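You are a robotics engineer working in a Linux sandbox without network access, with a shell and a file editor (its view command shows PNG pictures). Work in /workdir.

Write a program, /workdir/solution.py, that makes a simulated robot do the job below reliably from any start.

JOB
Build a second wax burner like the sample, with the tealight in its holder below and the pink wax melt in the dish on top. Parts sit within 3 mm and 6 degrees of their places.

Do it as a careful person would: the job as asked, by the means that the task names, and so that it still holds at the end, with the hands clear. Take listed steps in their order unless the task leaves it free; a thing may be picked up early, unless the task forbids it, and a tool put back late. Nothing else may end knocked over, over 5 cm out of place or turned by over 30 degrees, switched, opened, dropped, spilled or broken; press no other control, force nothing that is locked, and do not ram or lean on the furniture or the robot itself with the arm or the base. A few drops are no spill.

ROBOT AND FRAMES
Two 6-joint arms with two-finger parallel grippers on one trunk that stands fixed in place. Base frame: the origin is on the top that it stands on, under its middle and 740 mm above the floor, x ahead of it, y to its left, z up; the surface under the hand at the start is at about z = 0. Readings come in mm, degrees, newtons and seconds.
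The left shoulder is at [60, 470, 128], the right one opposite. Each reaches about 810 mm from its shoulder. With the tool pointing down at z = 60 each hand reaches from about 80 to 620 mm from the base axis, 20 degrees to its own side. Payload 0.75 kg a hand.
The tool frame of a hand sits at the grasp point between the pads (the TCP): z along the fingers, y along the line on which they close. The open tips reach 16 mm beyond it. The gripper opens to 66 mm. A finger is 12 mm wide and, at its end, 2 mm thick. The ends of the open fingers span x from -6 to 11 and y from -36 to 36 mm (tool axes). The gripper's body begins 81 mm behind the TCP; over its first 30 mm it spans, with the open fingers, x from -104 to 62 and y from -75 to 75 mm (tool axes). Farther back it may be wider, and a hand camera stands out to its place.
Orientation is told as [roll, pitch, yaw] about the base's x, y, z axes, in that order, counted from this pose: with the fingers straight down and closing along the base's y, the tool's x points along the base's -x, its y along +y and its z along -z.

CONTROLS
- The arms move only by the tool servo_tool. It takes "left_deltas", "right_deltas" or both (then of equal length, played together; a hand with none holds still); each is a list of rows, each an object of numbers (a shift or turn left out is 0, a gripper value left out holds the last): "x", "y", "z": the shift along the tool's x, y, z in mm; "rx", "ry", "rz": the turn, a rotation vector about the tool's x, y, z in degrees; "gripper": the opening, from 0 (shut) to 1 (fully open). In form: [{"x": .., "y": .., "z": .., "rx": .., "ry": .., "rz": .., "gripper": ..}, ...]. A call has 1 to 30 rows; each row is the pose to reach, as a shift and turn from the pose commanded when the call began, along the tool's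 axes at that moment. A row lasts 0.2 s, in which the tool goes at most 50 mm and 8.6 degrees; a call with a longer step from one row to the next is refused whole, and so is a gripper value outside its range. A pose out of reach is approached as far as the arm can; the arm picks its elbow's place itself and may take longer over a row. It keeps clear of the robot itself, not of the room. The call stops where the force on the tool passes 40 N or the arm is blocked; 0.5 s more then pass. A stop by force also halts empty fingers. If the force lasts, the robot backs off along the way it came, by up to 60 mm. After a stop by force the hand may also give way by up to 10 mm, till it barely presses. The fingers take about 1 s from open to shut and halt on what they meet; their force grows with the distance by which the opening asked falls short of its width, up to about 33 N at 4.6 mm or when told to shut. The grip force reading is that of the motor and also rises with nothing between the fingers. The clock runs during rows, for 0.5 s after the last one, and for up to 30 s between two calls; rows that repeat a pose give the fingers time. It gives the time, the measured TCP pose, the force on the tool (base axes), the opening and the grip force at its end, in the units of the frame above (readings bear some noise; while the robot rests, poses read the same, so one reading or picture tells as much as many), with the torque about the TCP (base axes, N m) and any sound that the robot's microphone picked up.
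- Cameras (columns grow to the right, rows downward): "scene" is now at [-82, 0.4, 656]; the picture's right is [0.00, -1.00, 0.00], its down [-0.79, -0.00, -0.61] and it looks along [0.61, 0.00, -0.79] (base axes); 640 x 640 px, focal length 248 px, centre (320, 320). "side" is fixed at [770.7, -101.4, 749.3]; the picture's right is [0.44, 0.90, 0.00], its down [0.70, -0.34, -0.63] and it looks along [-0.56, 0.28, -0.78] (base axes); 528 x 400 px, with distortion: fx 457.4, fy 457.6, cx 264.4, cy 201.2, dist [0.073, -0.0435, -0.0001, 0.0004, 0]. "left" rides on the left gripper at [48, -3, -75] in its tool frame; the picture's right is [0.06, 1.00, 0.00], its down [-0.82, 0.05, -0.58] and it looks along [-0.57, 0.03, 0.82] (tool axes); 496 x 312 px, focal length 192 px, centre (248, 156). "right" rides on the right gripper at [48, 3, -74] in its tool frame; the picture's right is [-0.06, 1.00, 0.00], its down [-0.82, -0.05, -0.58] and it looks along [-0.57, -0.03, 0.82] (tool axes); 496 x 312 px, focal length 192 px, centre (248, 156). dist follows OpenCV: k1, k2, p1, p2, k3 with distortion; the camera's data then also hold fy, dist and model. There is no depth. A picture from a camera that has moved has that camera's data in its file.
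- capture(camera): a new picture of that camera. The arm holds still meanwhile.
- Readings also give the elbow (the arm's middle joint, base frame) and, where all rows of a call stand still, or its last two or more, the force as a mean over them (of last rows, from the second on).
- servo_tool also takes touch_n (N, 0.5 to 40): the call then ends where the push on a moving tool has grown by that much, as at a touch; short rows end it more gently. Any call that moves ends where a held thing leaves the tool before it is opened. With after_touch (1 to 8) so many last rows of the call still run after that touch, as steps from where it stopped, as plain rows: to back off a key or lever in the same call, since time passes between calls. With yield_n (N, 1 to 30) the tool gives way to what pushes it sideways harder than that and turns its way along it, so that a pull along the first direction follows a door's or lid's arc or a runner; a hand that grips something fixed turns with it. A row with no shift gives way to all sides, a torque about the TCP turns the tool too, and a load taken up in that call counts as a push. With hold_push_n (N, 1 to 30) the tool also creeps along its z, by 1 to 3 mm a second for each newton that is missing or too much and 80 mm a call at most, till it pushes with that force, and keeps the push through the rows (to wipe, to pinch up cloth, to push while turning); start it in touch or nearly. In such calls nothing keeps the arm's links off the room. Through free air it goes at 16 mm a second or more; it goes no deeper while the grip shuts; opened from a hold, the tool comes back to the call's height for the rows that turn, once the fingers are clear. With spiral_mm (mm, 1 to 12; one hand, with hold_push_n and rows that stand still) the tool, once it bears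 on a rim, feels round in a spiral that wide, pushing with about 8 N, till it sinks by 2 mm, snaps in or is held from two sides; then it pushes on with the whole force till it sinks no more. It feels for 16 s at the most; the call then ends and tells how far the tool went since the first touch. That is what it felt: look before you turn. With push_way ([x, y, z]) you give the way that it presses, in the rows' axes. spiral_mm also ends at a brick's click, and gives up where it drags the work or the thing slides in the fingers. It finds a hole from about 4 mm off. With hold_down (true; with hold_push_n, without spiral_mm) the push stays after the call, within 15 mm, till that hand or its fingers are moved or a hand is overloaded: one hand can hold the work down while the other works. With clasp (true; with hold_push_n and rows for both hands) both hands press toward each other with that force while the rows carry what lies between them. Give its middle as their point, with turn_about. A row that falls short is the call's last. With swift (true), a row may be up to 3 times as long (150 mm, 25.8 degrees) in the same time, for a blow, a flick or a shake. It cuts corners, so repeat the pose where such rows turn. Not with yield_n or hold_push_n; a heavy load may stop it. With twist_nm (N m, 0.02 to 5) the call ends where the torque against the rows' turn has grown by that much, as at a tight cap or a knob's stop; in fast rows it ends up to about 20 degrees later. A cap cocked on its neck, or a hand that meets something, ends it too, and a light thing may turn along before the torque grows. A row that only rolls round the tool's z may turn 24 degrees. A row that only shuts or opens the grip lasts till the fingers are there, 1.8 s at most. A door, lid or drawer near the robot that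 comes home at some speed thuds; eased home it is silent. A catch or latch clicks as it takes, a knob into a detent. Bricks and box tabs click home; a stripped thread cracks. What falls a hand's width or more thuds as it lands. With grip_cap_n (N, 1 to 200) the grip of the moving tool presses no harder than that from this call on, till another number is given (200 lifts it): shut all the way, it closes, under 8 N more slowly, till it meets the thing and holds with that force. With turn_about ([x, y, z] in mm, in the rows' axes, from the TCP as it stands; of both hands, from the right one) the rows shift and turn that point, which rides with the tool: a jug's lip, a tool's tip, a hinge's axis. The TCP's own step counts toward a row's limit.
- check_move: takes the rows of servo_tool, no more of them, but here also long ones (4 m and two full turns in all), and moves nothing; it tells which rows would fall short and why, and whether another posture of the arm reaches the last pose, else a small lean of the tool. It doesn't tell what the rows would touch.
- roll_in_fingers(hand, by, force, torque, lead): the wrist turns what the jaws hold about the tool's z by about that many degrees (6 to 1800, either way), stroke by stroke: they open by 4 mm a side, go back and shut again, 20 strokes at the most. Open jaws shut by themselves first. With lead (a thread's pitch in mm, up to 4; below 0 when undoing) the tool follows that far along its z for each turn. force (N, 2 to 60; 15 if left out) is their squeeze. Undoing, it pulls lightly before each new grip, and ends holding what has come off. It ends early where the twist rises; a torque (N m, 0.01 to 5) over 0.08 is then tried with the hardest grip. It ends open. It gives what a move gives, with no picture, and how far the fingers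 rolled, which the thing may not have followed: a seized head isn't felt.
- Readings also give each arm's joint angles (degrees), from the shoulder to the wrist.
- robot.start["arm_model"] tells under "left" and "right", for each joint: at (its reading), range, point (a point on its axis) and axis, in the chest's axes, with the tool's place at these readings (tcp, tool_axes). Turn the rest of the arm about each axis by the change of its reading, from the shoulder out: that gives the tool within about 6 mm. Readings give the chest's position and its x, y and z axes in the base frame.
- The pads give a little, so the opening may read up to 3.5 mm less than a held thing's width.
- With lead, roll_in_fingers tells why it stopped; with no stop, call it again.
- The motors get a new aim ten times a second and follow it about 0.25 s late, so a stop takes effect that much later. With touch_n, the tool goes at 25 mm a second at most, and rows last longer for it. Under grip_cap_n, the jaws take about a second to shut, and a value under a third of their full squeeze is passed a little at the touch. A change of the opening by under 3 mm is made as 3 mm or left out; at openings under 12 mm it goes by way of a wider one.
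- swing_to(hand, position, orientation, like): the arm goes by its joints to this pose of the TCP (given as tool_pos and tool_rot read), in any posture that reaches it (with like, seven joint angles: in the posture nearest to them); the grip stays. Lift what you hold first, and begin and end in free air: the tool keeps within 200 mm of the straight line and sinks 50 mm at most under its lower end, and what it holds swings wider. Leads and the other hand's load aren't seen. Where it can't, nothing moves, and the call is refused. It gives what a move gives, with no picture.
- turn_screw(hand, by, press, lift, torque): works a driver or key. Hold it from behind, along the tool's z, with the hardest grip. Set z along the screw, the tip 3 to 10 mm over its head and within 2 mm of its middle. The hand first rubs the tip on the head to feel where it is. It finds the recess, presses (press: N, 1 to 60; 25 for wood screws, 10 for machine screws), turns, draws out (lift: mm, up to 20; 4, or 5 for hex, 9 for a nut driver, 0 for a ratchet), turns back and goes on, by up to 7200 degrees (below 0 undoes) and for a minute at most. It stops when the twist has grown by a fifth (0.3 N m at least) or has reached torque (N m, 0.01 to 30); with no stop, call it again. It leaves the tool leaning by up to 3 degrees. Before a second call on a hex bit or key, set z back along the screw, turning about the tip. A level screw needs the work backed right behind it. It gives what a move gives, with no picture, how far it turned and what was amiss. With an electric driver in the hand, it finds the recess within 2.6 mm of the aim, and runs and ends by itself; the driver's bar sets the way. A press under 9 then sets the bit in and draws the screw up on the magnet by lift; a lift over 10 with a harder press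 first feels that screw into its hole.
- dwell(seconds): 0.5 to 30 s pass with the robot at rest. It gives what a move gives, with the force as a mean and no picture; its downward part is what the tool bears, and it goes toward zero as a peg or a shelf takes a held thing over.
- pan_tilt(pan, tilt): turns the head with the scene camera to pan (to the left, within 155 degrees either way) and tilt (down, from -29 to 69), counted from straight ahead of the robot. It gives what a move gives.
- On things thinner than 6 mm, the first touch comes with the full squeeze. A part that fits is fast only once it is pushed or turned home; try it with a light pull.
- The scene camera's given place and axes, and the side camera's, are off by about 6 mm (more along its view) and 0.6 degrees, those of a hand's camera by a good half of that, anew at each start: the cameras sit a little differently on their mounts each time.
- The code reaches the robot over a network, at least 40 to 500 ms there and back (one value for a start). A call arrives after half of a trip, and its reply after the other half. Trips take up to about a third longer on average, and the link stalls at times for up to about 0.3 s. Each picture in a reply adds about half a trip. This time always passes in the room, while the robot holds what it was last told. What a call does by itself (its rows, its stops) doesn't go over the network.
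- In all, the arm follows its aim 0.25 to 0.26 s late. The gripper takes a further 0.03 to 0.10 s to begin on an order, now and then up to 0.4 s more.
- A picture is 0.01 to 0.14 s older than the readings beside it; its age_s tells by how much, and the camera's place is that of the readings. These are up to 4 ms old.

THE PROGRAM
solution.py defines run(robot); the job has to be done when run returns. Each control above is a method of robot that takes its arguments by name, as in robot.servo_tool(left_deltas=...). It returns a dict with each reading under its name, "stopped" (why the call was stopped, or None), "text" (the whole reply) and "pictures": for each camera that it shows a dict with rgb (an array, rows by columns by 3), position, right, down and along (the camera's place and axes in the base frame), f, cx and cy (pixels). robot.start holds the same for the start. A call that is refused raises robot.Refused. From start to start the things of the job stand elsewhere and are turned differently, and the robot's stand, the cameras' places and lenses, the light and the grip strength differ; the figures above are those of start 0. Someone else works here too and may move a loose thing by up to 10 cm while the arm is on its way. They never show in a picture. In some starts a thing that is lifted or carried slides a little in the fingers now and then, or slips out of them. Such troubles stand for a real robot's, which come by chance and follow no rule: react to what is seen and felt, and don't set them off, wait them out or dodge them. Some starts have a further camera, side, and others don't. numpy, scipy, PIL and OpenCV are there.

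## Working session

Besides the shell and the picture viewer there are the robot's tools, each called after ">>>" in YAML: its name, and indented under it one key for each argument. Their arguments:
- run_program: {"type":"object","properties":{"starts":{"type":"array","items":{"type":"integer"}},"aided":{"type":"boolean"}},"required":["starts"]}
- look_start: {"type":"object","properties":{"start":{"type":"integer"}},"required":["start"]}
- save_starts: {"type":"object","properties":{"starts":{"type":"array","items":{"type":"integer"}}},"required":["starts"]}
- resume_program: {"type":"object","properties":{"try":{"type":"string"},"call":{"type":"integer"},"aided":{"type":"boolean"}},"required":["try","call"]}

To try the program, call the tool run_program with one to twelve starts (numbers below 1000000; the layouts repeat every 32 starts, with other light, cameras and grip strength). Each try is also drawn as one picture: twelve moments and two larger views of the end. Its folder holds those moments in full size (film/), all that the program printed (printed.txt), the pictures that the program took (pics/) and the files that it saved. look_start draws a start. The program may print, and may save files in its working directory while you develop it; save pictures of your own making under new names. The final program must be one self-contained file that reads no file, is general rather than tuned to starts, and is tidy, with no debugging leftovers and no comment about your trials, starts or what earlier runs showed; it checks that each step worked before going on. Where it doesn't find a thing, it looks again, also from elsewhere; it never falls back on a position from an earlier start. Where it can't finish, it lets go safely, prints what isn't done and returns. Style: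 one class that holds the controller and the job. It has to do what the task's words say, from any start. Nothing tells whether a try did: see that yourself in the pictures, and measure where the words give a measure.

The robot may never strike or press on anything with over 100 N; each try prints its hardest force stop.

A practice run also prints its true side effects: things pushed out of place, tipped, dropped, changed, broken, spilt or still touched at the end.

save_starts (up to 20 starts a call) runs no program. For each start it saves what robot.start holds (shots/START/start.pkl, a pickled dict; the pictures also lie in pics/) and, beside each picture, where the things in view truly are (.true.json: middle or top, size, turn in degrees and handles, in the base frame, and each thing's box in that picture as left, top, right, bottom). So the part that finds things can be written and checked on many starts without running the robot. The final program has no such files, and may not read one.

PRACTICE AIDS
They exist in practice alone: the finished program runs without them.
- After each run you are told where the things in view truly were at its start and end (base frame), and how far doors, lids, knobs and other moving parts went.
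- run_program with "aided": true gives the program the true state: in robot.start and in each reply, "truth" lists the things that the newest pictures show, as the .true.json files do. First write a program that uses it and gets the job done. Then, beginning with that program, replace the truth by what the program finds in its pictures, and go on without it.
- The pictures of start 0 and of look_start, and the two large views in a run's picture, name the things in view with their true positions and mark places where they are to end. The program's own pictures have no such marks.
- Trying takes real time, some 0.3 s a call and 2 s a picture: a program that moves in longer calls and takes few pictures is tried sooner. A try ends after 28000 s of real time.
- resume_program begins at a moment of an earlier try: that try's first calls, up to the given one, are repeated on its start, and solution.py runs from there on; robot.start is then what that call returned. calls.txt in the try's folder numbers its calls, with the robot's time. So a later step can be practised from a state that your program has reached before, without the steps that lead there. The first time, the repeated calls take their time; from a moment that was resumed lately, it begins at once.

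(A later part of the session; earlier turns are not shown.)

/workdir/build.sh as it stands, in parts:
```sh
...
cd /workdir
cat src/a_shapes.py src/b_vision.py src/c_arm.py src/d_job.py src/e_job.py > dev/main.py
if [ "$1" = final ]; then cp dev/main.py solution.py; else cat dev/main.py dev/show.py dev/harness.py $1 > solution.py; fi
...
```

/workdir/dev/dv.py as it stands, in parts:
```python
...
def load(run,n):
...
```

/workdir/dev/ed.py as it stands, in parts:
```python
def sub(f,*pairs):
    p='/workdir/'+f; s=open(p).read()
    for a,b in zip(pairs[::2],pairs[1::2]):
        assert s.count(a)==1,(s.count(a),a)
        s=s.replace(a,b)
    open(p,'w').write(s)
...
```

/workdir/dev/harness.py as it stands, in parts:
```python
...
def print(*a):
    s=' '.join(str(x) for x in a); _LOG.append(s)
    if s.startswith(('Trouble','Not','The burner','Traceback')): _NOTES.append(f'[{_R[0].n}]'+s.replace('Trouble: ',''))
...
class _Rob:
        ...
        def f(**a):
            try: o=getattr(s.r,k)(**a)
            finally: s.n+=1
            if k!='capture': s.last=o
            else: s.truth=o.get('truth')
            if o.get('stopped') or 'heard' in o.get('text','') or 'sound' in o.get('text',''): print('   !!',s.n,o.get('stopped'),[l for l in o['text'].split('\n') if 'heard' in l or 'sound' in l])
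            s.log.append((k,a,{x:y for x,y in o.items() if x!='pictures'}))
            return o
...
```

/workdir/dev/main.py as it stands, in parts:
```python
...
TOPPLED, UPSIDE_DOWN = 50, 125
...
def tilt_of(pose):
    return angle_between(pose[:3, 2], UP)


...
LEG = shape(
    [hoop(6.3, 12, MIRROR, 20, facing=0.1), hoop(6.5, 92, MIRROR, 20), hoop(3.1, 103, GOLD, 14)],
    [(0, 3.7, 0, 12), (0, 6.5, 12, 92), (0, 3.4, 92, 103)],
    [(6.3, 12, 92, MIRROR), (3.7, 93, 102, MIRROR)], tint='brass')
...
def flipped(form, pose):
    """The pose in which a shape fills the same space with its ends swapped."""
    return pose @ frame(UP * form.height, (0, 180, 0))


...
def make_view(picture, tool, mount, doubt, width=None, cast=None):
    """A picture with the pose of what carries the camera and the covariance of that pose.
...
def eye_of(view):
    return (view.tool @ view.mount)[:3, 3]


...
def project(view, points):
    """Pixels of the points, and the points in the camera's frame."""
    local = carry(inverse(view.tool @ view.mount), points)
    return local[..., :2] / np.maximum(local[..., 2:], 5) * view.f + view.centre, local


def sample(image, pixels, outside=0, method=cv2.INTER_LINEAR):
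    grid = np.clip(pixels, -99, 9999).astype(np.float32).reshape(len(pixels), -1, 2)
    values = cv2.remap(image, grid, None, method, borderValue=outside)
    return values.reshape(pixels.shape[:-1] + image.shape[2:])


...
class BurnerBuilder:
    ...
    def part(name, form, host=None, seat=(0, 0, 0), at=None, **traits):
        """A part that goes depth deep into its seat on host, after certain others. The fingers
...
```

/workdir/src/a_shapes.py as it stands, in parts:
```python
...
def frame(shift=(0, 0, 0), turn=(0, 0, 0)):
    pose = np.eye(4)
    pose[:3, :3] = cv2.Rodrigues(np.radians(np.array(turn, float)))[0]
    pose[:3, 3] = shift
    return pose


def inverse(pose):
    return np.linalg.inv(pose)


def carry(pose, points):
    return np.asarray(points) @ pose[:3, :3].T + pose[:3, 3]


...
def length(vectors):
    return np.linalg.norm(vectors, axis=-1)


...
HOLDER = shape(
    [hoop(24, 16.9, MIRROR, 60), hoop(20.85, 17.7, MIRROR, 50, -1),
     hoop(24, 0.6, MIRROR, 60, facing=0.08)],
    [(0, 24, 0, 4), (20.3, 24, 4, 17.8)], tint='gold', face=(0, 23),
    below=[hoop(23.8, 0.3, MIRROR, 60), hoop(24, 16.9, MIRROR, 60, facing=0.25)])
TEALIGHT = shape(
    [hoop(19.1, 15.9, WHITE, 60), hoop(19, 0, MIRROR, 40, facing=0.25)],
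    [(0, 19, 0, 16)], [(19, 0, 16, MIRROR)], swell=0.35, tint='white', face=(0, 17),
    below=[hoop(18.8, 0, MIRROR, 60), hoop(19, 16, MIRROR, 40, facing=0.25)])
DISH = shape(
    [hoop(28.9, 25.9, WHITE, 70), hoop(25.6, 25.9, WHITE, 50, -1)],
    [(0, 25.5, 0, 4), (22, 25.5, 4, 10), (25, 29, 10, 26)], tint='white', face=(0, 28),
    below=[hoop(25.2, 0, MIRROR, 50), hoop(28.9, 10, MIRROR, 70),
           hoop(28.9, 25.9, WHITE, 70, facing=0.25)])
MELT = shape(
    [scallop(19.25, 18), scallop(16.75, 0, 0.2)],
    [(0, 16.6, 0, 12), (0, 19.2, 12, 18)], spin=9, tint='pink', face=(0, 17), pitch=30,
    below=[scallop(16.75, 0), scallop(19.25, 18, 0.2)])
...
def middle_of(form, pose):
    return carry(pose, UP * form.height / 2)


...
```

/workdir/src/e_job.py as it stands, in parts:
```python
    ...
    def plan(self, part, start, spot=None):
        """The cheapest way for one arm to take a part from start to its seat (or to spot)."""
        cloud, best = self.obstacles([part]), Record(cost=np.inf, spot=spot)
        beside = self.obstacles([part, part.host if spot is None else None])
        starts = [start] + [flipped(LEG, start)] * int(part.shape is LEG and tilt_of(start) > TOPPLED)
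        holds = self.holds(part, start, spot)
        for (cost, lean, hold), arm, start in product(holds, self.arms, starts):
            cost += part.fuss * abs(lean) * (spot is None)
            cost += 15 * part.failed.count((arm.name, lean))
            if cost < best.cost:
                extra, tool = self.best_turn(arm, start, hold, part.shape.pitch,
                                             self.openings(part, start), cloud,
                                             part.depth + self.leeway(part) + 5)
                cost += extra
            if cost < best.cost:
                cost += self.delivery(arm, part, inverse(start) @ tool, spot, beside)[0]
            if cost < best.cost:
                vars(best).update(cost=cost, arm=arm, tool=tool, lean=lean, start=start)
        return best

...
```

```bash
cd /workdir; cat dev/x8.py dev/x6.py dev/harness.py dev/dv.py dev/l.sh dev/mo.py; cat dev/show.py
```

```text
_Dev=Dev
class Dev(_Dev):
    """turns victims over by a drop, the face test comes from the truth if ORACLE"""
    def __init__(s,robot):
        super().__init__(robot); s.rng=np.random.default_rng(); _D[0]=s; s.watch=None
        s.victims={k:1 for k in s.rng.choice(VICTIMS,NV,replace=False)}
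    def pick(s,plan,p):
        if not s.victims.get(p.name) or tilt_of(p.pose)>8: return super().pick(plan,p)
        cloud=s.obstacles([p]); best=None
        tool=tipped(38,0)@DOWN@frame(-PAD-3*UP); hold=raised(tool,p.tips[0]-2-carry(tool,FINGER[:2])[:,2].min())
        for arm in s.arms:
            c,t=s.best_turn(arm,p.pose,hold,p.shape.pitch,s.openings(p,p.pose),cloud,40)
            if t is None: continue
            for spot,off in product(list(s.free_spots(p,arm))[:4],(50,-50,90,-90)):
                out=(spot[:3,3]-shoulder_of(arm)); goal=frame(spot[:3,3]+UP*80)@tipped(TURN,np.degrees(np.arctan2(out[1],out[0]))+180+off)@frame(-UP*p.shape.height/2)
                c2,t2=s.best_turn(arm,goal,inverse(p.pose)@t,p.shape.pitch,[p.span+8],cloud,20)
                if t2 is not None and (best is None or c+c2<best[0]): best=c+c2,arm,t,t2
        if best is None: print('Trouble: no injection',p.name); s.victims[p.name]=0; return super().pick(plan,p)
        _,arm,t,t2=best
        if not arm.calibrated: return s.calibrate(arm)
        super().pick(Record(arm=arm,tool=t,lean=-38,start=p.pose,spot=None),p)
        s.victims[p.name]=0; p.steps=0
        s.travel(arm,raised(t2,20),onward=t2); s.line(arm,t2)
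        print(f'Trouble: INJECT {p.name}'); s.watch=p
        s.grip(arm,min(OPEN,p.span+7)); s.send(arm,[arm.order]*4); s.line(arm,raised(t2,30)); arm.width=0; s.feel_load(arm)
    def search(s,v,p,*a,**k):
        s.cur=p; r=super().search(v,p,*a,**k); t=s.tr(p.name,p.pose[:3,3] if r else None)
        if p.tumbled and r and t is not None and sys._getframe(2).f_code.co_name!='pick': _NOTES.append(f'{tilt_of(p.pose):.0f}/{t[1]}')
        return r
_D=[None]
ORACLE=True
if ORACLE:
    def wrong_end(view,body):
        t=_D[0].tr(body.name,body.pose[:3,3])
        return 0 if t is None or t[1] is None or abs(t[1]-90)<20 else float((t[1]>90)!=(tilt_of(body.pose)>90))
VICTIMS=['holder','tealight','dish','melt']; NV=4; TURN=128
MAXCALLS=800

_Dev=Dev
class Dev(_Dev):
    def __init__(s,robot):
        super().__init__(robot); s.rng=np.random.default_rng(); s.watch=None
        s.victims={k:1 for k in s.rng.choice(VICTIMS,NV,replace=False)}
    def travel(s,arm,target,*a,**k):
        p=arm.load
        if p is not None and s.victims.get(p.name) and p.goal is None:
            s.victims[p.name]=0; r=s.rng.uniform(8,40); t=(tool_at(arm)-target)[:3,3]*[1,1,0]; t=carry(frame(turn=(0,0,s.rng.normal(0,25))),unit(t))
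            t2=frame(r*t)@target
            super().travel(arm,t2 if solve(arm,t2) is not None else target,*a,**k)
            print(f'Trouble: INJECT {p.name} r={r:.0f}'); s.watch=p
            s.grip(arm,min(OPEN,p.span+7)); s.send(arm,[arm.order]*4); arm.width=0; s.feel_load(arm)
        super().travel(arm,target,*a,**k)
    def search(s,v,p,*a,**k):
        r=super().search(v,p,*a,**k); t=s.tr(p.name,p.pose[:3,3] if r else None)
        if p is s.watch and r and t is not None: _NOTES.append(f'{tilt_of(p.pose):.0f}/{t[1]}@{t[0][2]:.0f}'); s.watch=None
        return r
VICTIMS=['ring','dish','melt']; NV=3
MAXCALLS=620

import pickle, time, traceback, sys, builtins
np.set_printoptions(precision=1,suppress=True,linewidth=220)
_LOG=[]; _NOTES=[]
def print(*a):
    s=' '.join(str(x) for x in a); _LOG.append(s)
    if s.startswith(('Trouble','Not','The burner','Traceback')): _NOTES.append(f'[{_R[0].n}]'+s.replace('Trouble: ',''))
_R=[None]
def _p6(T):
    z=T[:3,2]; return f'{T[:3,3]} ax({np.degrees(np.arcsin(np.clip(z[0],-1,1))):.1f},{np.degrees(np.arcsin(np.clip(z[1],-1,1))):.1f}) yaw {np.degrees(np.arctan2(T[1,0],T[0,0])):.1f}'
class _Rob:
    def __init__(s,r): s.r=r; s.start=r.start; s.Refused=r.Refused; s.n=0; s.last=r.start; s.log=[]; s.truth=None; _R[0]=s; s.first=r.start.get('truth')
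    def __getattr__(s,k):
        def f(**a):
            try: o=getattr(s.r,k)(**a)
            finally: s.n+=1
            if k!='capture': s.last=o
            else: s.truth=o.get('truth')
            if o.get('stopped') or 'heard' in o.get('text','') or 'sound' in o.get('text',''): print('   !!',s.n,o.get('stopped'),[l for l in o['text'].split('\n') if 'heard' in l or 'sound' in l])
            s.log.append((k,a,{x:y for x,y in o.items() if x!='pictures'}))
            return o
        return f
_TN={'holder':'tealight holder','tealight':'white tealight','leg':'brass leg','ring':'burner ring','dish':'melt dish','melt':'pink wax melt','base':'burner base'}
class Dev(BurnerBuilder):
    def __init__(s,robot):
        s.dump=[]; s.cur=None; s.K=None; super().__init__(_Rob(robot))
    def tr(s,name,near=None):
        T=s.robot.truth
        if not T: return None
        for t in T:
            if t['name']=='teal kit board': s.K=inverse(frame((*t['centre'][:2],0),(0,0,t['yaw'])))
        if s.K is None: return None
        c=[(carry(s.K,t['centre']),t.get('tilt')) for t in T if t['name']==_TN[name.split()[0]]]
        return min(c,key=lambda x:length(x[0]-near) if near is not None else 0) if c else None
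    def picture(s,c):
        s.pic=super().picture(c); return s.pic
    def look(s,arm,*a,**k):
        t0=tool_at(arm); before=[copy(b) for b in s.scenery(arm)[0]]
        v=super().look(arm,*a,**k); B,S=s.scenery(arm)
        who=sys._getframe(1).f_code.co_name
        e=gap(chain(arm,arm.joints)[0],v.tool)
        print(f'  [{s.robot.n}] look {arm.name} {who} tool {v.tool[:3,3]} w {arm.width} corr {gap(t0,v.tool)} err {e} hits {v.hits}/{v.samples}', ' '.join(f'{b.name}:{b.match:.2f}/{b.seen}' for b in B if b.seen>15 and b.name not in('sample','board','rack')))
        c=s.cur
        if c is not None and c.pose is not None and c.host is not None and c.host.pose is not None and not c.host.held and (not c.held or c is arm.load):
            P=pose_in(v,c); mid=carry(P,(0,0,{'tealight':11.5}.get(c.name,c.shape.height/2))); t=s.tr(c.name,mid); b=s.tr('base')
            print(f'        {c.name}', 'held '+_p6(DOWN@c.pose) if c.held else '', 'at',_p6(P),'seat miss',gap(s.snapped(c,P,s.seat_of(c)),P),'' if t is None else f'TRUE-est {t[0]-mid} tilt {t[1]}'+(f' base {b[0]-carry(s.base.pose,(0,0,9))}' if b else ''))
        im=overlay(v,B,S); cv2.putText(im,f'{s.robot.n} {who}',(4,610),0,.8,(0,255,255),2); cv2.imwrite(f'L{s.robot.n:03d}.jpg',im,[1,85])
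        w=copy(v); w.rgb=None; w.tints=None; w.masked=None
        s.dump.append((s.robot.n,arm.name,who,w,t0,[(b.name,b.pose,b.spread,b.held,b.built) for b in before],[(b.name,b.pose,b.spread,b.held,b.built) for b in B]))
        return v
    def search(s,v,p,*a,**k):
        r=super().search(v,p,*a,**k); t=s.tr(p.name,p.pose[:3,3] if r else None)
        print('  search',p.name,r,_p6(p.pose) if r else '',f'{p.match:.2f}/{p.seen}','' if t is None else f'TRUE {t[0]} tilt {t[1]}'); return r
    def survey(s):
        super().survey(); print('kit',_p6(inverse(s.room)))
    def calibrate(s,arm):
        print('== calibrate',arm.name,s.robot.n); super().calibrate(arm); print('  mount',arm.name,arm.mount[:3,3])
    def choose(s,p):
        t=time.time(); pl=super().choose(p)
        print(f'  plan {p.name}',pl.cost<np.inf and f'{pl.arm.name} cost {pl.cost:.0f} q {solve(pl.arm,pl.tool)} lean {pl.lean}','spot',None if getattr(pl,'spot',None) is None else pl.spot[:3,3],f'{time.time()-t:.1f}s'); return pl
    def head(s,what,p):
        s.cur=p; print(f'== {p.name} {what}',s.robot.n,s.robot.last['time'])
    def pick(s,plan,p): s.head('pick',p); super().pick(plan,p)
    def put(s,arm): s.head('put',arm.load); super().put(arm)
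    def sight(s,p): s.head('sight',p); super().sight(p)
    def find(s,p): s.head('find',p); super().find(p)
    def judge(s,arm,p,*a,**k):
        r=super().judge(arm,p,*a,**k); print('  judged',p.name,'built' if p.built else 'loose'); return r
    def follow(s,arm,path,*a,**k):
        try: super().follow(arm,path,*a,**k)
        finally:
            if VERBOSE: print(f'  [{s.robot.n}] {sys._getframe(1).f_code.co_name}<{sys._getframe(2).f_code.co_name} n={len(path)} miss',gap(tool_at(arm,path[-1]),tool_at(arm)),'F',np.array(s.robot.last[arm.name+'_ft_force']),'w',arm.width)
    def grip(s,arm,w,*a,**k):
        super().grip(arm,w,*a,**k); print(f'  [{s.robot.n}] grip {w:.0f} -> {arm.width} force',s.robot.last[arm.name+'_grip_force'])
    def advance(s):
        if s.robot.n>MAXCALLS: raise KeyboardInterrupt('too long')
        return super().advance()
VERBOSE=True; MAXCALLS=520
def run(robot):
    d=Dev(robot); t=time.process_time()
    try: d.run()
    except BaseException: print(traceback.format_exc())
    print('calls',d.robot.n,'time',d.robot.last['time'],'cpu',round(time.process_time()-t))
    open('log.txt','w').write('\n'.join(_LOG)+'\n')
    pickle.dump((d.dump,d.robot.log,d.room),open('dump.pkl','wb'))
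    builtins.print((' | '.join(_NOTES)).replace(' out of the fingers','').replace(' than was thought','').replace('the ','')[-760:],_LOG[-1])
import sys,pickle,glob,json,time
sys.path.insert(0,'/workdir/dev')
import main as M, __main__
from main import *
for k in dir(M):
    if not k.startswith('__'): setattr(__main__,k,getattr(M,k))
sys.modules['solution']=M
np.set_printoptions(precision=1,suppress=True,linewidth=200)
class Fake:
    Refused=KeyError
    def __init__(s,st): s.start=st
def load(run,n):
    d,log,room=pickle.load(open(f'/workdir/runs/{run}/dump.pkl','rb'))
    no=int(run.split('start')[1]); f=f'/workdir/shots/{no}/start.pkl'
    st=pickle.load(open(f if glob.glob(f) else sorted(glob.glob('/workdir/shots/*/start.pkl'))[0],'rb'))
    b=BurnerBuilder(Fake(st)); b.room=room
    for a in b.arms: a.root=room@a.root; a.calibrated=True
    e=[x for x in d if x[0]==n][0]; w=e[3]
    f=[x for x in sorted(glob.glob(f'/workdir/runs/{run}/pics/*.png')) if '/000_' not in x][sum(l[0]=='capture' for l in log[:n])-1]; j=json.load(open(f[:-4]+'.json')); j['rgb']=cv2.imread(f)[...,::-1]
    v=make_view(j,w.tool,w.mount,w.doubt,w.width,w.cast)
    for p in b.parts: p.pose=None; p.sighted=False
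    for name,pose,spread,held,built in e[6]:
        for p in (b.base,*b.parts):
            if p.name==name: p.pose,p.spread,p.built,p.sighted=pose,spread,built,True
    truth=log[n-1][2].get('truth'); K=None
    for _,_,o in log[:n]:
        for t in o.get('truth') or []:
            if t['name']=='teal kit board': K=inverse(frame((*t['centre'][:2],0),(0,0,t['yaw'])))
    b.truth={t['name']:(carry(K,t['centre']),t.get('tilt')) for t in truth or []}
    return b,v,{p.name:p for p in b.parts}
#!/bin/bash
# l.sh run from to [pattern to drop]
d=$(ls -d /workdir/runs/$1 2>/dev/null || ls -d /workdir/runs/$1*|head -1)
awk -v a=$2 -v b=$3 '{ if (match($0,/^ +\[[0-9]+\]/)) {s=substr($0,RSTART,RLENGTH); gsub(/[^0-9]/,"",s); n=s+0} if(n>=a&&n<=b) print }' $d/log.txt | grep -vE "${4:-^zzz}" | sed -E 's/ err \[[^]]*\]//; s/ seat miss \[[^]]*\]//; s/ yaw [-0-9.]+//g; s/ +/ /g; s/\[ /[/g; s/ \]/]/g; s/-0\. /0 /g; s/ 0\. / 0 /g; s/line<//; s/pass_over<//' | cut -c1-${W:-200}
import sys,cv2,numpy as np
t=[]
for a in sys.argv[1:]:
    run,ns=a.split(':')
    for n in ns.split(','):
        im=cv2.imread(f'/workdir/runs/{run}/L{int(n):03d}.jpg')[130:480,300:700].copy(); cv2.putText(im,f'{run[4:]} {n}',(4,18),0,.6,(0,255,255),2); t.append(im)
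while len(t)%3: t.append(t[0]*0)
cv2.imwrite('/workdir/pics/z.png',np.vstack([np.hstack(t[i:i+3]) for i in range(0,len(t),3)]))
def overlay(view, bodies, screens=(), sc=2):
    im=cv2.resize(np.clip(view.rgb,0,255).astype(np.uint8)[...,::-1],None,fx=sc,fy=sc,interpolation=cv2.INTER_CUBIC)
    rows,owners=visible_edges(view,bodies,screens)
    if len(rows):
        px,n,_=edge_motion(view,bodies,rows,owners); off,st=edge_candidates(view,px,n,rows[:,9:12],3)
        met=(st*(np.abs(off)<1.1)).max(1)>0.1
        for u,m in zip(px,met):
            x,y=np.round((u+0.5)*sc-0.5).astype(int); im[max(y-(sc>2),0):y+1,max(x-(sc>2),0):x+1]=(0,255,0) if m else (0,0,255)
            if sc<=2: im[y,min(x+1,im.shape[1]-1)]=(0,255,0) if m else (0,0,255)
    return im
```

```bash
cd /workdir; python - <<'E'
import sys; sys.path.insert(0,'dev')
from ed import *
sub('src/e_job.py',"""        starts = [start] + [flipped(LEG, start)] * int(part.shape is LEG and tilt_of(start) > TOPPLED)
""","""        either_way = part.shape is LEG and tilt_of(start) > TOPPLED
        starts = [start, flipped(LEG, start)] if either_way else [start]
""")
E
./build.sh dev/x8.py; awk 'length>100' dev/main.py; cp -r src src_v10a
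```

```text
2042 solution.py
```

>>> run_program:
  starts: [0,5,12,14,9,21]
  aided: true

```text
start 0: the program ran to its end; ended at 908 s after 472 calls; force stops 0; side effects: none; picture: runs/055_start0/film.png
truly, at the start (base frame, mm): burner base middle [368.0, 184.0, 18.0], turned 86.0 degrees; brass leg middle [448.0, 291.0, 65.0], turned 86.0 degrees; brass leg middle [398.0, 294.0, 65.0], turned 86.0 degrees; brass leg middle [348.0, 297.0, 65.0], turned 86.0 degrees; tealight holder middle [465.0, 120.0, 18.0], turned 86.0 degrees; white tealight middle [377.0, -91.0, 21.0], turned 53.0 degrees; burner ring middle [363.0, 42.0, 23.0], turned 86.0 degrees; melt dish middle [251.0, -108.0, 13.0], turned -75.0 degrees; pink wax melt middle [452.0, -67.0, 18.0], turned -41.0 degrees; sample burner middle [380.0, 412.0, 70.0], turned 86.0 degrees; teal kit board middle [406.0, 182.0, 15.0], turned 86.0 degrees
truly, at the end (base frame, mm): burner base middle [369.0, 184.0, 18.0], turned 86.0 degrees; brass leg middle [392.0, 218.0, 67.0], turned 56.0 degrees; brass leg middle [388.0, 146.0, 67.0], turned 71.0 degrees; brass leg middle [327.0, 186.0, 67.0], turned 71.0 degrees; tealight holder middle [370.0, 183.0, 31.0], turned -103.0 degrees; white tealight middle [369.0, 183.0, 38.0], turned 12.0 degrees; burner ring middle [370.0, 184.0, 112.0], turned 87.0 degrees; melt dish middle [370.0, 183.0, 118.0], turned -85.0 degrees; pink wax melt middle [369.0, 183.0, 118.0], turned 117.0 degrees; sample burner middle [380.0, 412.0, 70.0], turned 86.0 degrees; purple t-shirt middle [334.0, -502.0, 33.0], its own corners (two of the hem, then the upper outer ends) [[361.0, -458.0, 35.0], [370.0, -481.0, 1.0], [328.0, -542.0, 1.0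], [310.0, -385.0, 11.0]], the middle of its top edge [272.0, -495.0, 2.0], 18% lying open; teal kit board middle [406.0, 182.0, 15.0], turned 86.0 degrees; red tape gun middle [196.0, 729.0, 29.0], turned 100.0 degrees
[28]INJECT holder | [33]holder slipped | 180/180 | 0/0 | [117]INJECT tealight | [122]tealight slipped | 180/180 | 0/0 | [307]INJECT dish | [312]dish slipped | 180/180 | [347]fingers missed dish | 0/0 | [388]INJECT melt | [393]melt slipped | 180/180 | [423]melt lies otherwise | [426]melt lies otherwise | 0/0 | [472]The burner is built. calls 472 time 908.4 cpu 145

start 5: the program ran to its end; ended at 638 s after 292 calls; force stops 0; side effects: none; picture: runs/055_start5/film.png
truly, at the start (base frame, mm): burner base middle [359.0, 241.0, 18.0], turned 84.0 degrees; brass leg middle [444.0, 344.0, 65.0], turned 84.0 degrees; brass leg middle [394.0, 350.0, 65.0], turned 84.0 degrees; brass leg middle [345.0, 355.0, 65.0], turned 84.0 degrees; tealight holder middle [453.0, 172.0, 18.0], turned 84.0 degrees; white tealight middle [420.0, -84.0, 16.0], turned -126.0 degrees; burner ring middle [347.0, 99.0, 23.0], turned 84.0 degrees; melt dish middle [256.0, 4.0, 20.0], turned 78.0 degrees; pink wax melt middle [492.0, 44.0, 15.0], turned -177.0 degrees; sample burner middle [382.0, 468.0, 70.0], turned 84.0 degrees; teal kit board middle [397.0, 237.0, 15.0], turned 84.0 degrees; red tape gun middle [196.0, 729.0, 29.0], turned 100.0 degrees
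truly, at the end (base frame, mm): burner base middle [360.0, 241.0, 18.0], turned 84.0 degrees; brass leg middle [384.0, 275.0, 67.0], turned 98.0 degrees; brass leg middle [376.0, 203.0, 67.0], turned 69.0 degrees; brass leg middle [318.0, 245.0, 67.0], turned 69.0 degrees; tealight holder middle [360.0, 241.0, 31.0], turned -88.0 degrees; white tealight middle [249.0, 324.0, 19.0], turned -95.0 degrees; burner ring middle [347.0, 99.0, 23.0], turned 84.0 degrees; melt dish middle [256.0, 4.0, 19.0], turned 78.0 degrees; pink wax melt middle [492.0, 44.0, 15.0], turned -177.0 degrees; sample burner middle [382.0, 468.0, 70.0], turned 84.0 degrees; purple t-shirt middle [334.0, -502.0, 33.0], its own corners (two of the hem, then the upper outer ends) [[361.0, -458.0, 35.0], [370.0, -481.0, 1.0], [328.0, -542.0, 1.0], [310.0, -385.0, 11.0]], the middle of its top edge [272.0, -495.0, 2.0], 18% lying open; teal kit board middle [397.0, 237.0, 15.0], turned 84.0 degrees; red tape gun middle [196.0, 729.0, 29.0], turned 100.0 degrees
truly, parts that move: brown shipping carton left bottom flap turns from 90 (shut) to 0 (open) degrees: 0 at the start, 0 to 0 on the way, 0 at the end; brown shipping carton left wall turns from 90 (shut) to 0 (open) degrees: 2 at the start, 2 to 2 on the way, 2 at the end; brown shipping carton left top flap turns from 90 (shut) to 0 (open) degrees: 0 at the start, 0 to 0 on the way, 0 at the end
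[27]INJECT holder | [32]holder slipped | 180/180 | 0/0 | [151]INJECT tealight | [156]tealight slipped | 180/180 | [168]fingers missed tealight | 64/90 | [172]tealight is not where it was | 180/90 | 154/90 | 147/90 | [185]tealight is not where it was | 180/90 | 157/90 | 149/90 | [198]tealight is not where it was | 180/90 | 156/90 | 147/90 | [211]tealight is not where it was | [292]Not done: tealight, ring, dish, melt calls 292 time 637.4 cpu 116

start 12: the program ran to its end; ended at 1111 s after 509 calls; force stops 0; side effects: none; picture: runs/055_start12/film.png
truly, at the start (base frame, mm): burner base middle [378.0, 189.0, 18.0], turned 89.0 degrees; brass leg middle [453.0, 300.0, 65.0], turned 89.0 degrees; brass leg middle [403.0, 300.0, 65.0], turned 89.0 degrees; brass leg middle [353.0, 301.0, 65.0], turned 89.0 degrees; tealight holder middle [477.0, 129.0, 18.0], turned 89.0 degrees; white tealight middle [446.0, -126.0, 17.0], turned 147.0 degrees; burner ring middle [379.0, 47.0, 23.0], turned 89.0 degrees; melt dish middle [493.0, -31.0, 22.0], turned -158.0 degrees; pink wax melt middle [248.0, 3.0, 9.0], turned 6.0 degrees; sample burner middle [380.0, 417.0, 70.0], turned 89.0 degrees; teal kit board middle [416.0, 188.0, 15.0], turned 89.0 degrees
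truly, at the end (base frame, mm): burner base middle [379.0, 189.0, 18.0], turned 89.0 degrees; brass leg middle [400.0, 224.0, 67.0], turned 89.0 degrees; brass leg middle [399.0, 152.0, 67.0], turned 73.0 degrees; brass leg middle [337.0, 190.0, 67.0], turned 74.0 degrees; tealight holder middle [378.0, 189.0, 31.0], turned -149.0 degrees; white tealight middle [378.0, 189.0, 38.0], turned -30.0 degrees; burner ring middle [379.0, 189.0, 112.0], turned 89.0 degrees; melt dish middle [380.0, 189.0, 118.0], turned 137.0 degrees; pink wax melt middle [379.0, 188.0, 118.0], turned -1.0 degrees; sample burner middle [380.0, 417.0, 70.0], turned 89.0 degrees; purple t-shirt middle [334.0, -502.0, 33.0], its own corners (two of the hem, then the upper outer ends) [[361.0, -458.0, 35.0], [370.0, -481.0, 1.0], [328.0, -542.0, 1.0], [310.0, -385.0, 11.0]], the middle of its top edge [272.0, -495.0, 2.0], 18% lying open; teal kit board middle [416.0, 188.0, 15.0], turned 89.0 degrees; red tape gun middle [196.0, 729.0, 29.0], turned 100.0 degrees
[28]INJECT holder | [33]holder slipped | 180/180 | 0/0 | [148]INJECT tealight | [153]tealight slipped | 180/180 | 0/0 | [336]INJECT dish | [341]dish slipped | 180/180 | [381]fingers missed dish | 0/0 | [423]INJECT melt | [428]melt slipped | 180/180 | 0/0 | [509]The burner is built. calls 509 time 1110.3 cpu 122

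start 14: the program ran to its end; ended at 1004 s after 476 calls; force stops 0; side effects: none; picture: runs/055_start14/film.png
truly, at the start (base frame, mm): burner base middle [386.0, 190.0, 18.0], turned 84.0 degrees; brass leg middle [471.0, 293.0, 65.0], turned 84.0 degrees; brass leg middle [421.0, 299.0, 65.0], turned 84.0 degrees; brass leg middle [371.0, 304.0, 65.0], turned 84.0 degrees; tealight holder middle [507.0, -114.0, 15.0], turned 102.0 degrees; white tealight middle [498.0, 231.0, 21.0], turned 171.0 degrees; burner ring middle [374.0, 48.0, 23.0], turned 84.0 degrees; melt dish middle [508.0, 8.0, 22.0], turned -162.0 degrees; pink wax melt middle [246.0, -62.0, 9.0], turned 2.0 degrees; teal kit board middle [424.0, 186.0, 15.0], turned 84.0 degrees; sample burner middle [409.0, 417.0, 70.0], turned 84.0 degrees
truly, at the end (base frame, mm): burner base middle [386.0, 189.0, 18.0], turned 84.0 degrees; brass leg middle [411.0, 223.0, 67.0], turned 98.0 degrees; brass leg middle [403.0, 151.0, 67.0], turned 53.0 degrees; brass leg middle [345.0, 194.0, 67.0], turned 69.0 degrees; tealight holder middle [386.0, 189.0, 31.0], turned 172.0 degrees; white tealight middle [386.0, 189.0, 38.0], turned 90.0 degrees; burner ring middle [387.0, 189.0, 112.0], turned 84.0 degrees; melt dish middle [387.0, 189.0, 118.0], turned -130.0 degrees; pink wax melt middle [386.0, 189.0, 118.0], turned 114.0 degrees; sample burner middle [409.0, 417.0, 70.0], turned 84.0 degrees; purple t-shirt middle [335.0, -502.0, 33.0], its own corners (two of the hem, then the upper outer ends) [[361.0, -458.0, 35.0], [370.0, -481.0, 1.0], [328.0, -542.0, 1.0], [310.0, -385.0, 11.0]], the middle of its top edge [272.0, -495.0, 2.0], 18% lying open; teal kit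 board middle [424.0, 186.0, 15.0], turned 84.0 degrees; red tape gun middle [196.0, 729.0, 29.0], turned 100.0 degrees
[16]holder lies otherwise | [29]INJECT holder | [34]holder slipped | 180/180 | 0/0 | [128]INJECT tealight | [133]tealight slipped | 180/180 | 0/0 | [314]INJECT dish | [319]dish slipped | 180/180 | [357]fingers missed dish | 0/0 | [398]INJECT melt | [403]melt slipped | 180/180 | 0/0 | [476]The burner is built. calls 476 time 1003.6 cpu 139

start 9: the program ran to its end; ended at 818 s after 404 calls; force stops 0; side effects: none; picture: runs/055_start9/film.png
truly, at the start (base frame, mm): burner base middle [343.0, 235.0, 18.0], turned 92.0 degrees; brass leg middle [412.0, 350.0, 65.0], turned 92.0 degrees; brass leg middle [362.0, 348.0, 65.0], turned 92.0 degrees; brass leg middle [312.0, 346.0, 65.0], turned 92.0 degrees; tealight holder middle [507.0, 31.0, 14.0], turned -115.0 degrees; white tealight middle [452.0, 99.0, 21.0], turned 92.0 degrees; burner ring middle [351.0, 93.0, 23.0], turned 92.0 degrees; melt dish middle [301.0, -26.0, 22.0], turned 156.0 degrees; pink wax melt middle [450.0, -70.0, 15.0], turned -167.0 degrees; purple t-shirt middle [334.0, -502.0, 33.0], its own corners (two of the hem, then the upper outer ends) [[361.0, -458.0, 35.0], [370.0, -481.0, 1.0], [328.0, -542.0, 1.0], [310.0, -385.0, 11.0]], the middle of its top edge [272.0, -495.0, 2.0], 18% lying open; teal kit board middle [381.0, 236.0, 15.0], turned 92.0 degrees; sample burner middle [334.0, 463.0, 70.0], turned 92.0 degrees
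truly, at the end (base frame, mm): burner base middle [344.0, 235.0, 18.0], turned 92.0 degrees; brass leg middle [363.0, 272.0, 67.0], turned 47.0 degrees; brass leg middle [366.0, 199.0, 67.0], turned 77.0 degrees; brass leg middle [302.0, 233.0, 67.0], turned 78.0 degrees; tealight holder middle [343.0, 234.0, 31.0], turned -69.0 degrees; white tealight middle [343.0, 234.0, 38.0], turned -147.0 degrees; burner ring middle [344.0, 235.0, 112.0], turned 92.0 degrees; melt dish middle [344.0, 235.0, 118.0], turned -40.0 degrees; pink wax melt middle [343.0, 233.0, 118.0], turned 64.0 degrees; sample burner middle [334.0, 463.0, 70.0], turned 92.0 degrees; purple t-shirt middle [334.0, -502.0, 33.0], its own corners (two of the hem, then the upper outer ends) [[361.0, -458.0, 35.0], [370.0, -481.0, 1.0], [328.0, -542.0, 1.0], [310.0, -385.0, 11.0]], the middle of its top edge [272.0, -495.0, 2.0], 18% lying open; teal kit board middle [381.0, 236.0, 15.0], turned 92.0 degrees; red tape gun middle [196.0, 729.0, 29.0], turned 100.0 degrees
[47]INJECT tealight | [52]tealight slipped | 180/180 | 0/0 | [203]ring slipped | [255]INJECT dish | [260]dish slipped | 180/180 | [296]fingers missed dish | 0/0 | [332]melt slipped | 20/20 | [370]INJECT melt | [376]melt slipped | 0/0 | [404]The burner is built. calls 404 time 818.4 cpu 101

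start 21: the program ran to its end; ended at 908 s after 423 calls; force stops 0; side effects: none; picture: runs/055_start21/film.png
truly, at the start (base frame, mm): burner base middle [352.0, 182.0, 18.0], turned 89.0 degrees; brass leg middle [426.0, 293.0, 65.0], turned 89.0 degrees; brass leg middle [376.0, 293.0, 65.0], turned 89.0 degrees; brass leg middle [326.0, 294.0, 65.0], turned 89.0 degrees; tealight holder middle [505.0, 14.0, 15.0], turned 71.0 degrees; white tealight middle [513.0, 305.0, 16.0], turned 43.0 degrees; burner ring middle [353.0, 40.0, 23.0], turned 89.0 degrees; melt dish middle [366.0, -129.0, 20.0], turned -2.0 degrees; pink wax melt middle [457.0, -148.0, 9.0], turned -148.0 degrees; sample burner middle [352.0, 410.0, 70.0], turned 89.0 degrees; teal kit board middle [390.0, 181.0, 15.0], turned 89.0 degrees
truly, at the end (base frame, mm): burner base middle [350.0, 182.0, 18.0], turned 87.0 degrees; brass leg middle [373.0, 217.0, 67.0], turned 57.0 degrees; brass leg middle [369.0, 145.0, 67.0], turned 72.0 degrees; brass leg middle [308.0, 184.0, 67.0], turned 74.0 degrees; tealight holder middle [349.0, 182.0, 31.0], turned 169.0 degrees; white tealight middle [349.0, 182.0, 38.0], turned -7.0 degrees; burner ring middle [350.0, 182.0, 112.0], turned 87.0 degrees; melt dish middle [350.0, 183.0, 118.0], turned -31.0 degrees; pink wax melt middle [350.0, 183.0, 118.0], turned -3.0 degrees; sample burner middle [352.0, 410.0, 70.0], turned 89.0 degrees; purple t-shirt middle [334.0, -502.0, 33.0], its own corners (two of the hem, then the upper outer ends) [[361.0, -458.0, 35.0], [370.0, -481.0, 1.0], [328.0, -542.0, 1.0], [310.0, -385.0, 11.0]], the middle of its top edge [272.0, -495.0, 2.0], 18% lying open; teal kit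 board middle [390.0, 181.0, 15.0], turned 89.0 degrees; red tape gun middle [196.0, 729.0, 29.0], turned 100.0 degrees
[23]holder lies otherwise | [41]INJECT holder | [46]holder slipped | 0/0 | 0/0 | [243]INJECT dish | [248]dish slipped | 180/180 | [284]fingers missed dish | 0/0 | [322]INJECT melt | [327]melt slipped | 180/180 | [363]melt lies otherwise | [369]melt lies otherwise | 0/0 | [423]The burner is built. calls 423 time 907.7 cpu 91
```

```bash
cd /workdir; W=200 dev/l.sh 055_start0 312 352 'settle|travel|withdraw' | cut -c1-200; echo; W=200 dev/l.sh 055_start5 156 175 'settle|travel|withdraw'
```

```text
 [312] grip 66 -> 65.7 force 0.1
Trouble: the dish slipped out of the fingers
== dish find 312 552.1
 [314] look right inspect tool [-164.6 226.8 195.4] w 65.7 corr [0.2 0.7 0.5 0.1 0.3 -0.1] hits 470/512 base:1.00/24
 search dish True [-140.2 204. 26.] ax(-0.0,-0.0) 0.95/103 TRUE [-141.4 201.6 13.] tilt 180
 plan dish left cost 44 q [84.4 46.4 66.9 -24.9 96.3 -35.7] lean -38 spot [-94.1 251.6 29.] 15.9s
== dish pick 314 558.3
 [315] park n=28 miss [-1.1 1.1 -0.3 0 -1.6 0.] F [0.2 -0.1 0.3] w 65.7
 [318] look left pick tool [-172.7 223.1 60.] w 65.9 corr [0.1 0.3 0.4 0.1 0.1 -0.] hits 142/147 dish:0.95/96
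 dish at [-140.2 204.1 26.] ax(0.0,-0.0) TRUE-est [-1.2 -2.5 0.] tilt 180 base [-0.2 0.3 -0.]
 [321] look left pick tool [-161.5 216.4 32.9] w 65.9 corr [0.1 0 0.1 0.1 0.1 -0.] hits 119/125 dish:0.94/94
 dish at [-139.9 204.2 26.] ax(0.0,-0.0) TRUE-est [-1.5 -2.5 0.] tilt 180 base [-0.2 0.3 -0.]
 [323] look left pick tool [-150.8 209.2 17.4] w 65.9 corr [-0.1 0 0.2 0 0. -0.1] hits 114/117 dish:0.97/91
 dish at [-139.6 204. 26.] ax(0.0,-0.0) TRUE-est [-1.8 -2.4 0.] tilt 180 base [-0.2 0.3 -0.]
 [324] grip 0 -> 56.9 force 32.2
 [325] pick n=7 miss [-0.7 0 -0.2 0 -0.1 0.] F [-0.5 -0.4 -2.8] w 56.9
 [326] look left check_load tool [-151. 209.5 49.3] w 56.9 corr [0.4 0.2 -0.1 0 -0.1 0.1] hits 130/132 dish:0.98/91
 dish held [-14.6 -0.2 -0.7] ax(35.9,-0.3) at [-140.6 203.7 57.7] ax(1.8,-0.8) TRUE-est [-2.2 -2. 0.3] tilt 180 base [-0.2 0.3 -0.]
== dish put 326 599.4
 [329] look left check_load tool [-98. 240.6 65.3] w 56.9 corr [0.6 -2.1 0.5 -0.1 -0.4 0.4] hits 423/472 base:0.82/92 holder:0.86/43 tealight:0.82/33 leg 1:0.98/46 leg 2:1.00/26 leg 3:1.00/49 dish:0.9
 dish held [-14.3 -0.4 -0.8] ax(35.0,0.4) at [-92.7 246.5 53.3] ax(-25.1,-64.9) TRUE-est [-2.4 -0.2 -0.2] tilt 87 base [-2.3 0.9 -0.]
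 [331] look left check_load tool [-98.6 245.1 47.9] w 56.9 corr [0.3 -0.1 -0.2 -0.1 0 0.2] hits 362/406 base:0.84/87 holder:1.00/43 tealight:0.32/19 leg 1:1.00/37 leg 2:1.00/19 leg 3:1.00/38 dish:0.95
 dish held [-14.3 -0.4 -0.9] ax(34.8,0.5) at [-93.2 250.8 35.8] ax(-26.4,-63.6) TRUE-est [-3. 0.3 0.2] tilt 87 base [-2.8 1.2 -0.]
 [332] put n=4 miss [0.2 0.1 1.6 -0.3 -0.2 -0.3] F [0.5 -0.2 2.9] w 56.9
 [333] look left check_load tool [-98.8 246. 40.7] w 56.9 corr [0.1 -0.3 0 0 0 0.1] hits 342/379 base:0.84/87 holder:0.93/29 tealight:0.74/19 leg 1:0.97/34 leg 2:1.00/17 leg 3:1.00/37 dish:0.96/92
 dish held [-14.4 -0.4 -0.8] ax(34.7,0.5) at [-93.3 251.5 28.6] ax(-27.0,-63.0) TRUE-est [-2.8 0.5 -0.6] tilt 86 base [-3.3 1.4 -0.]
 [334] grip 66 -> 66.0 force 0.0
 [335] release n=4 miss [-0.9 0.1 3.2 0.1 0.3 0.1] F [0.2 0.1 -2.3] w 66.0
 [337] grip 66 -> 66.0 force 0.1
 plan dish left cost 5 q [61.3 24.9 98.9 26.1 72. 14.5] lean 65 spot [-60. 180. 18.] 10.1s
== dish pick 337 622.1
 [340] look left pick tool [-103.5 207.3 80.6] w 66.0 corr [0.7 -0.1 -0.6 -0.1 0 -0.3] hits 69/189 dish:0.01/120
 dish at [-94.1 251.6 29.] ax(-26.9,-63.1) TRUE-est [17. 28.9 -16.] tilt 0 base [-3.3 1.4 -0.]
 [342] look left pick tool [-102.7 216. 56.4] w 66.0 corr [-0.3 -0.3 -0.1 0 0. 0.] hits 44/77 dish:0.00/33
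 dish at [-94.1 251.6 29.] ax(-26.9,-63.1) TRUE-est [17. 28.9 -16.] tilt 0 base [-3.3 1.4 -0.]
 [344] look left pick tool [-103.9 226.8 39.1] w 66.0 corr [0 0 0. 0 0 0.] hits 0/31 dish:0.00/31
 dish at [-94.1 251.6 29.] ax(-26.9,-63.1) TRUE-est [17. 28.9 -16.] tilt 0 base [-3.3 1.4 -0.]
 [345] grip 0 -> 0.0 force 26.0
 [346] grip 66 -> 66.0 force 0.0
 [347] pick n=5 miss [-0.4 0.9 -1.2 0.1 -0.2 -0.1] F [-0.4 0.4 -0.9] w 66.0
Trouble: the fingers missed the dish
== dish find 347 652.6
 [349] look left inspect tool [-93.3 253.7 203.8] w 66.0 corr [0.2 -0.3 0 -0.3 0.2 0.] hits 523/532 base:0.98/86 holder:1.00/56 tealight:1.00/29 leg 1:0.93/69 leg 2:1.00/29 ring:1.00/53 melt:0.98/62
 search dish True [-79.9 270.2 0.] ax(0.0,0.0) 1.00/120 TRUE [-83. 268.9 13.] tilt 0
 plan dish left cost 9 q [79.7 12.5 113.9 -1.7 52.7 1.2] lean 0 spot None 0.5s
== dish pick 349 655.8
 [351] look left pick tool [-82.8 268.3 73.6] w 66.0 corr [-0.7 0 -1.3 -0.1 0 -0.1] hits 165/169 dish:0.97/120
 dish at [-79.9 269.9 0.] ax(0.0,0.0) TRUE-est [-3.1 -1.1 -0.] tilt 0 base [-0.7 -0.2 -0.]

 [156] grip 66 -> 65.9 force 0.0
Trouble: the tealight slipped out of the fingers
== tealight find 156 301.1
 [159] look left inspect tool [36.5 136.1 204.7] w 65.9 corr [0.1 0 -0.3 0.1 0.1 0.2] hits 947/953 base:1.00/163 holder:1.00/110 leg 1:0.99/97 leg 2:1.00/21 ring:0.99/156
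 search tealight True [33.6 161.6 16.] ax(0.0,0.0) 1.00/60 TRUE [33.3 161.4 6.] tilt 180
 plan tealight left cost 44 q [68.1 11.7 129.5 -30.3 68.5 -34.] lean -38 spot [-158. 147.7 19.] 6.9s
== tealight pick 159 309.3
 [161] look left pick tool [5.6 177.4 51.5] w 58.1 corr [0.9 -0.1 0.8 0.2 -0.1 0.2] hits 220/226 base:0.94/77 holder:0.99/68 tealight:1.00/60
 tealight at [33.6 162. 16.] ax(-0.0,0.0) TRUE-est [-0.3 -0.7 1.5] tilt 180 base [0.2 -0.3 -0.]
 [163] look left pick tool [13.3 173.7 32.2] w 58.1 corr [-0.1 -0.1 0.1 0.1 0 0.] hits 153/158 base:0.92/59 holder:1.00/21 tealight:1.00/60
 tealight at [33.6 162. 16.] ax(-0.0,0.0) TRUE-est [-0.3 -0.6 1.5] tilt 180 base [0.2 -0.2 -0.]
 [165] look left pick tool [24.1 168.9 18.3] w 58.1 corr [0.1 0.3 -0.2 0.1 0 -0.] hits 113/118 base:0.88/42 tealight:1.00/60
 tealight at [33.5 162. 16.] ax(-0.0,0.0) TRUE-est [-0.1 -0.7 1.5] tilt 180 base [0.2 -0.2 -0.]
 [166] grip 0 -> 0.0 force 24.5
 [167] grip 58 -> 57.3 force 0.1
 [168] pick n=5 miss [-0.8 0.4 -0.2 -0.1 0.1 0.] F [0.8 -0.8 -0.2] w 57.3
Trouble: the fingers missed the tealight
== tealight find 168 333.7
 [170] look left inspect tool [30.9 163.5 203.8] w 65.5 corr [-0.7 -0.5 -0.1 -0.3 -0.1 0.1] hits 925/949 base:1.00/162 holder:0.90/110 leg 1:0.98/65 ring:1.00/192
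 search tealight True [-243.6 -73.2 26.9] ax(15.7,-59.3) 0.80/86 TRUE [71.1 156.3 19.] tilt 90
== tealight sight 170 339.2
 [172] look left inspect tool [-211.5 -34.3 135.6] w 65.5 corr [0 -0.5 0.1 0 0.2 -0.] hits 91/91 
 tealight at [-243.6 -73.2 26.9] ax(15.7,-59.3) TRUE-est [311.6 239.4 -12.9] tilt 90 base [-0.1 0 -0.]
 search melt True [-181.5 -112.7 6.3] ax(-0.2,-22.2) 0.99/101 TRUE [-182. -114.7 15.] tilt 22
 search tealight False 0.80/86 TRUE [71.1 156.3 19.] tilt 90
Trouble: the tealight is not where it was
== tealight find 172 347.3
 [174] look left inspect tool [-193.9 13.4 174.8] w 65.5 corr [0 0.2 0 0.1 -0.1 -0.1] hits 241/243 melt:0.98/101
 search tealight False 0.80/86 TRUE [71.1 156.3 19.] tilt 90
 [175] park n=23 miss [-3. 1.4 4. -1.2 0.7 -0.3] F [-2.6 -0.5 -1.7] w 65.5
 search tealight True [-259.7 -85. 25.] ax(0.0,0.0) 0.80/85 TRUE [71.1 156.3 19.] tilt 90
== tealight sight 177 365.2
```

```bash
cd /workdir; grep -h -A1 "== .* pick" runs/055_start*/log.txt >/dev/null; cat > dev/we.py <<'E'
import sys,glob,pickle,json,os
from dv import *
from multiprocessing import Pool
TN={'holder':'tealight holder','tealight':'white tealight','dish':'melt dish','melt':'pink wax melt'}
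SH={'holder':HOLDER,'tealight':TEALIGHT,'dish':DISH,'melt':MELT}
def one(run):
    out=[]
    try: d,log,room=pickle.load(open(f'{run}/dump.pkl','rb'))
    except Exception as e: return out
    pics=[x for x in sorted(glob.glob(f'{run}/pics/*.png')) if '/000_' not in x]
    K=None; Ks=[]
    for _,_,o in log:
        for t in o.get('truth') or []:
            if t['name']=='teal kit board': K=inverse(frame((*t['centre'][:2],0),(0,0,t['yaw'])))
        Ks.append(K)
    if K is None: return out
    for e in d:
        n,who,w=e[0],e[2],e[3]
        if len(e[6][0])<5 or Ks[n-1] is None: continue
        truth={t['name']:(carry(Ks[n-1],t['centre']),t.get('tilt')) for t in log[n-1][2].get('truth') or []}
        for name,pose,spread,held,built in e[6]:
            if name in TN and name!='melt' and not held and TN[name] in truth and abs(pose[2,2])>0.8:
                c,tilt=truth[TN[name]]
                mid=middle_of(SH[name],pose)
                if tilt is None or length((c-mid)[:2])>5 or 40<tilt<140: continue
                if who not in('pick','judge','inspect'): continue
                k=sum(l[0]=='capture' for l in log[:n])-1
                if k>=len(pics): continue
                others=[(a,b,h) for a,b,_,h,_ in e[6] if a!=name]
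                out.append(dict(run=os.path.basename(run),n=n,who=who,name=name,pose=pose,inv=tilt>90,built=built,pic=pics[k],view={k:getattr(w,k,None) for k in('tool','mount','doubt','width','cast')},others=others,dist=length(eye_of(w)-mid)))
    return out
if __name__=='__main__':
    runs=[r for r in sorted(glob.glob('/workdir/runs/0[345]*')) if os.path.exists(r+'/dump.pkl') and os.path.basename(r)>='036']
    with Pool(8) as p: res=sum(p.map(one,runs),[])
    pickle.dump(res,open('/workdir/dev/we.pkl','wb'))
    import collections
    print(len(runs),collections.Counter((r['name'],r['inv'],r['who']) for r in res))
E
cd dev; nproc; time python we.py
```

```text
2
53 Counter({('holder', False, 'pick'): 1444, ('tealight', False, 'pick'): 1056, ('dish', False, 'pick'): 692, ('holder', False, 'inspect'): 558, ('tealight', False, 'inspect'): 392, ('holder', False, 'judge'): 315, ('tealight', False, 'judge'): 225, ('dish', False, 'inspect'): 142, ('dish', False, 'judge'): 141, ('holder', True, 'pick'): 116, ('tealight', True, 'pick'): 92, ('tealight', True, 'inspect'): 16, ('dish', True, 'pick'): 15, ('tealight', True, 'judge'): 12, ('holder', True, 'judge'): 7})
real	0m1.225s
user	0m1.950s
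sys	0m0.161s
```

```bash
cd /workdir; for r in 055_start0 055_start12 055_start14 055_start21 055_start9; do grep -A22 -E "plan (holder|tealight|melt) .* lean (80|-80|65|-65|95) " runs/$r/log.txt | grep -E "look .* pick" | sed -E 's/.*hits//' | grep -oE "(holder|tealight|melt):[0-9.]+/[0-9]+" | tr '\n' ' '; echo; done
```

```text
holder:0.85/106 holder:0.88/60 holder:0.84/58 tealight:0.36/85 tealight:0.32/56 tealight:0.45/55 melt:0.58/99 melt:0.76/97 melt:0.64/99 melt:0.65/98 melt:0.65/97 
holder:0.77/105 holder:0.83/59 holder:0.93/57 tealight:0.44/57 tealight:0.29/55 tealight:0.54/54 holder:0.97/38 tealight:0.90/31 melt:0.56/100 holder:0.97/37 tealight:0.88/32 melt:0.52/100 holder:0.93/27 melt:0.53/98 
holder:0.90/105 holder:0.90/60 holder:0.97/58 tealight:0.49/85 tealight:0.52/85 tealight:0.59/85 melt:0.60/101 melt:0.42/100 melt:0.65/100 
holder:0.97/29 tealight:0.78/23 melt:0.47/99 melt:0.61/98 melt:0.57/99 melt:0.57/98 melt:0.51/99 melt:0.54/99 melt:0.56/97 
holder:1.00/19 tealight:0.94/85 tealight:0.82/84 tealight:0.87/84 
```

```bash
cd /workdir/dev; cat > we2.py <<'E'
from we import *
import random
res=pickle.load(open('/workdir/dev/we.pkl','rb'))
def view_of(r):
    j=json.load(open(r['pic'][:-4]+'.json')); j['rgb']=cv2.imread(r['pic'])[...,::-1]
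    w=r['view']; return make_view(j,w['tool'],w['mount'],w['doubt'],w['width'],w['cast'])
def crop(r,S=128):
    v=view_of(r); f=SH[r['name']]
    c=middle_of(f,r['pose']); top=np.r_[c[:2],c[2]+f.height/2]
    px,loc=project(v,top[None]); rad=v.f*f.radius/loc[0,2]*1.4
    M_=np.array([[S/(2*rad),0,S/2-px[0,0]*S/(2*rad)],[0,S/(2*rad),S/2-px[0,1]*S/(2*rad)]])
    im=cv2.warpAffine(v.rgb.astype(np.uint8)[...,::-1].copy(),M_,(S,S),flags=cv2.INTER_CUBIC)
    cv2.putText(im,f"{r['dist']:.0f} {r.get('note','')}",(2,12),0,.4,(0,0,255),1); return im
def sheet(rs,cols=10,S=128):
    t=[crop(r,S) for r in rs]
    while len(t)%cols: t.append(t[0]*0)
    cv2.imwrite('/workdir/pics/z.png',np.vstack([np.hstack(t[i:i+cols]) for i in range(0,len(t),cols)]))
if __name__=='__main__':
    random.seed(1); rs=[]
    for name in ('holder','tealight','dish'):
        for inv in (True,False):
            c=[r for r in res if r['name']==name and r['inv']==inv and 95<r['dist']<190]
            rs+=(random.sample(c,min(10,len(c)))*10)[:10]
    sheet(rs)
E
python we2.py
```

```text
(no output)
```

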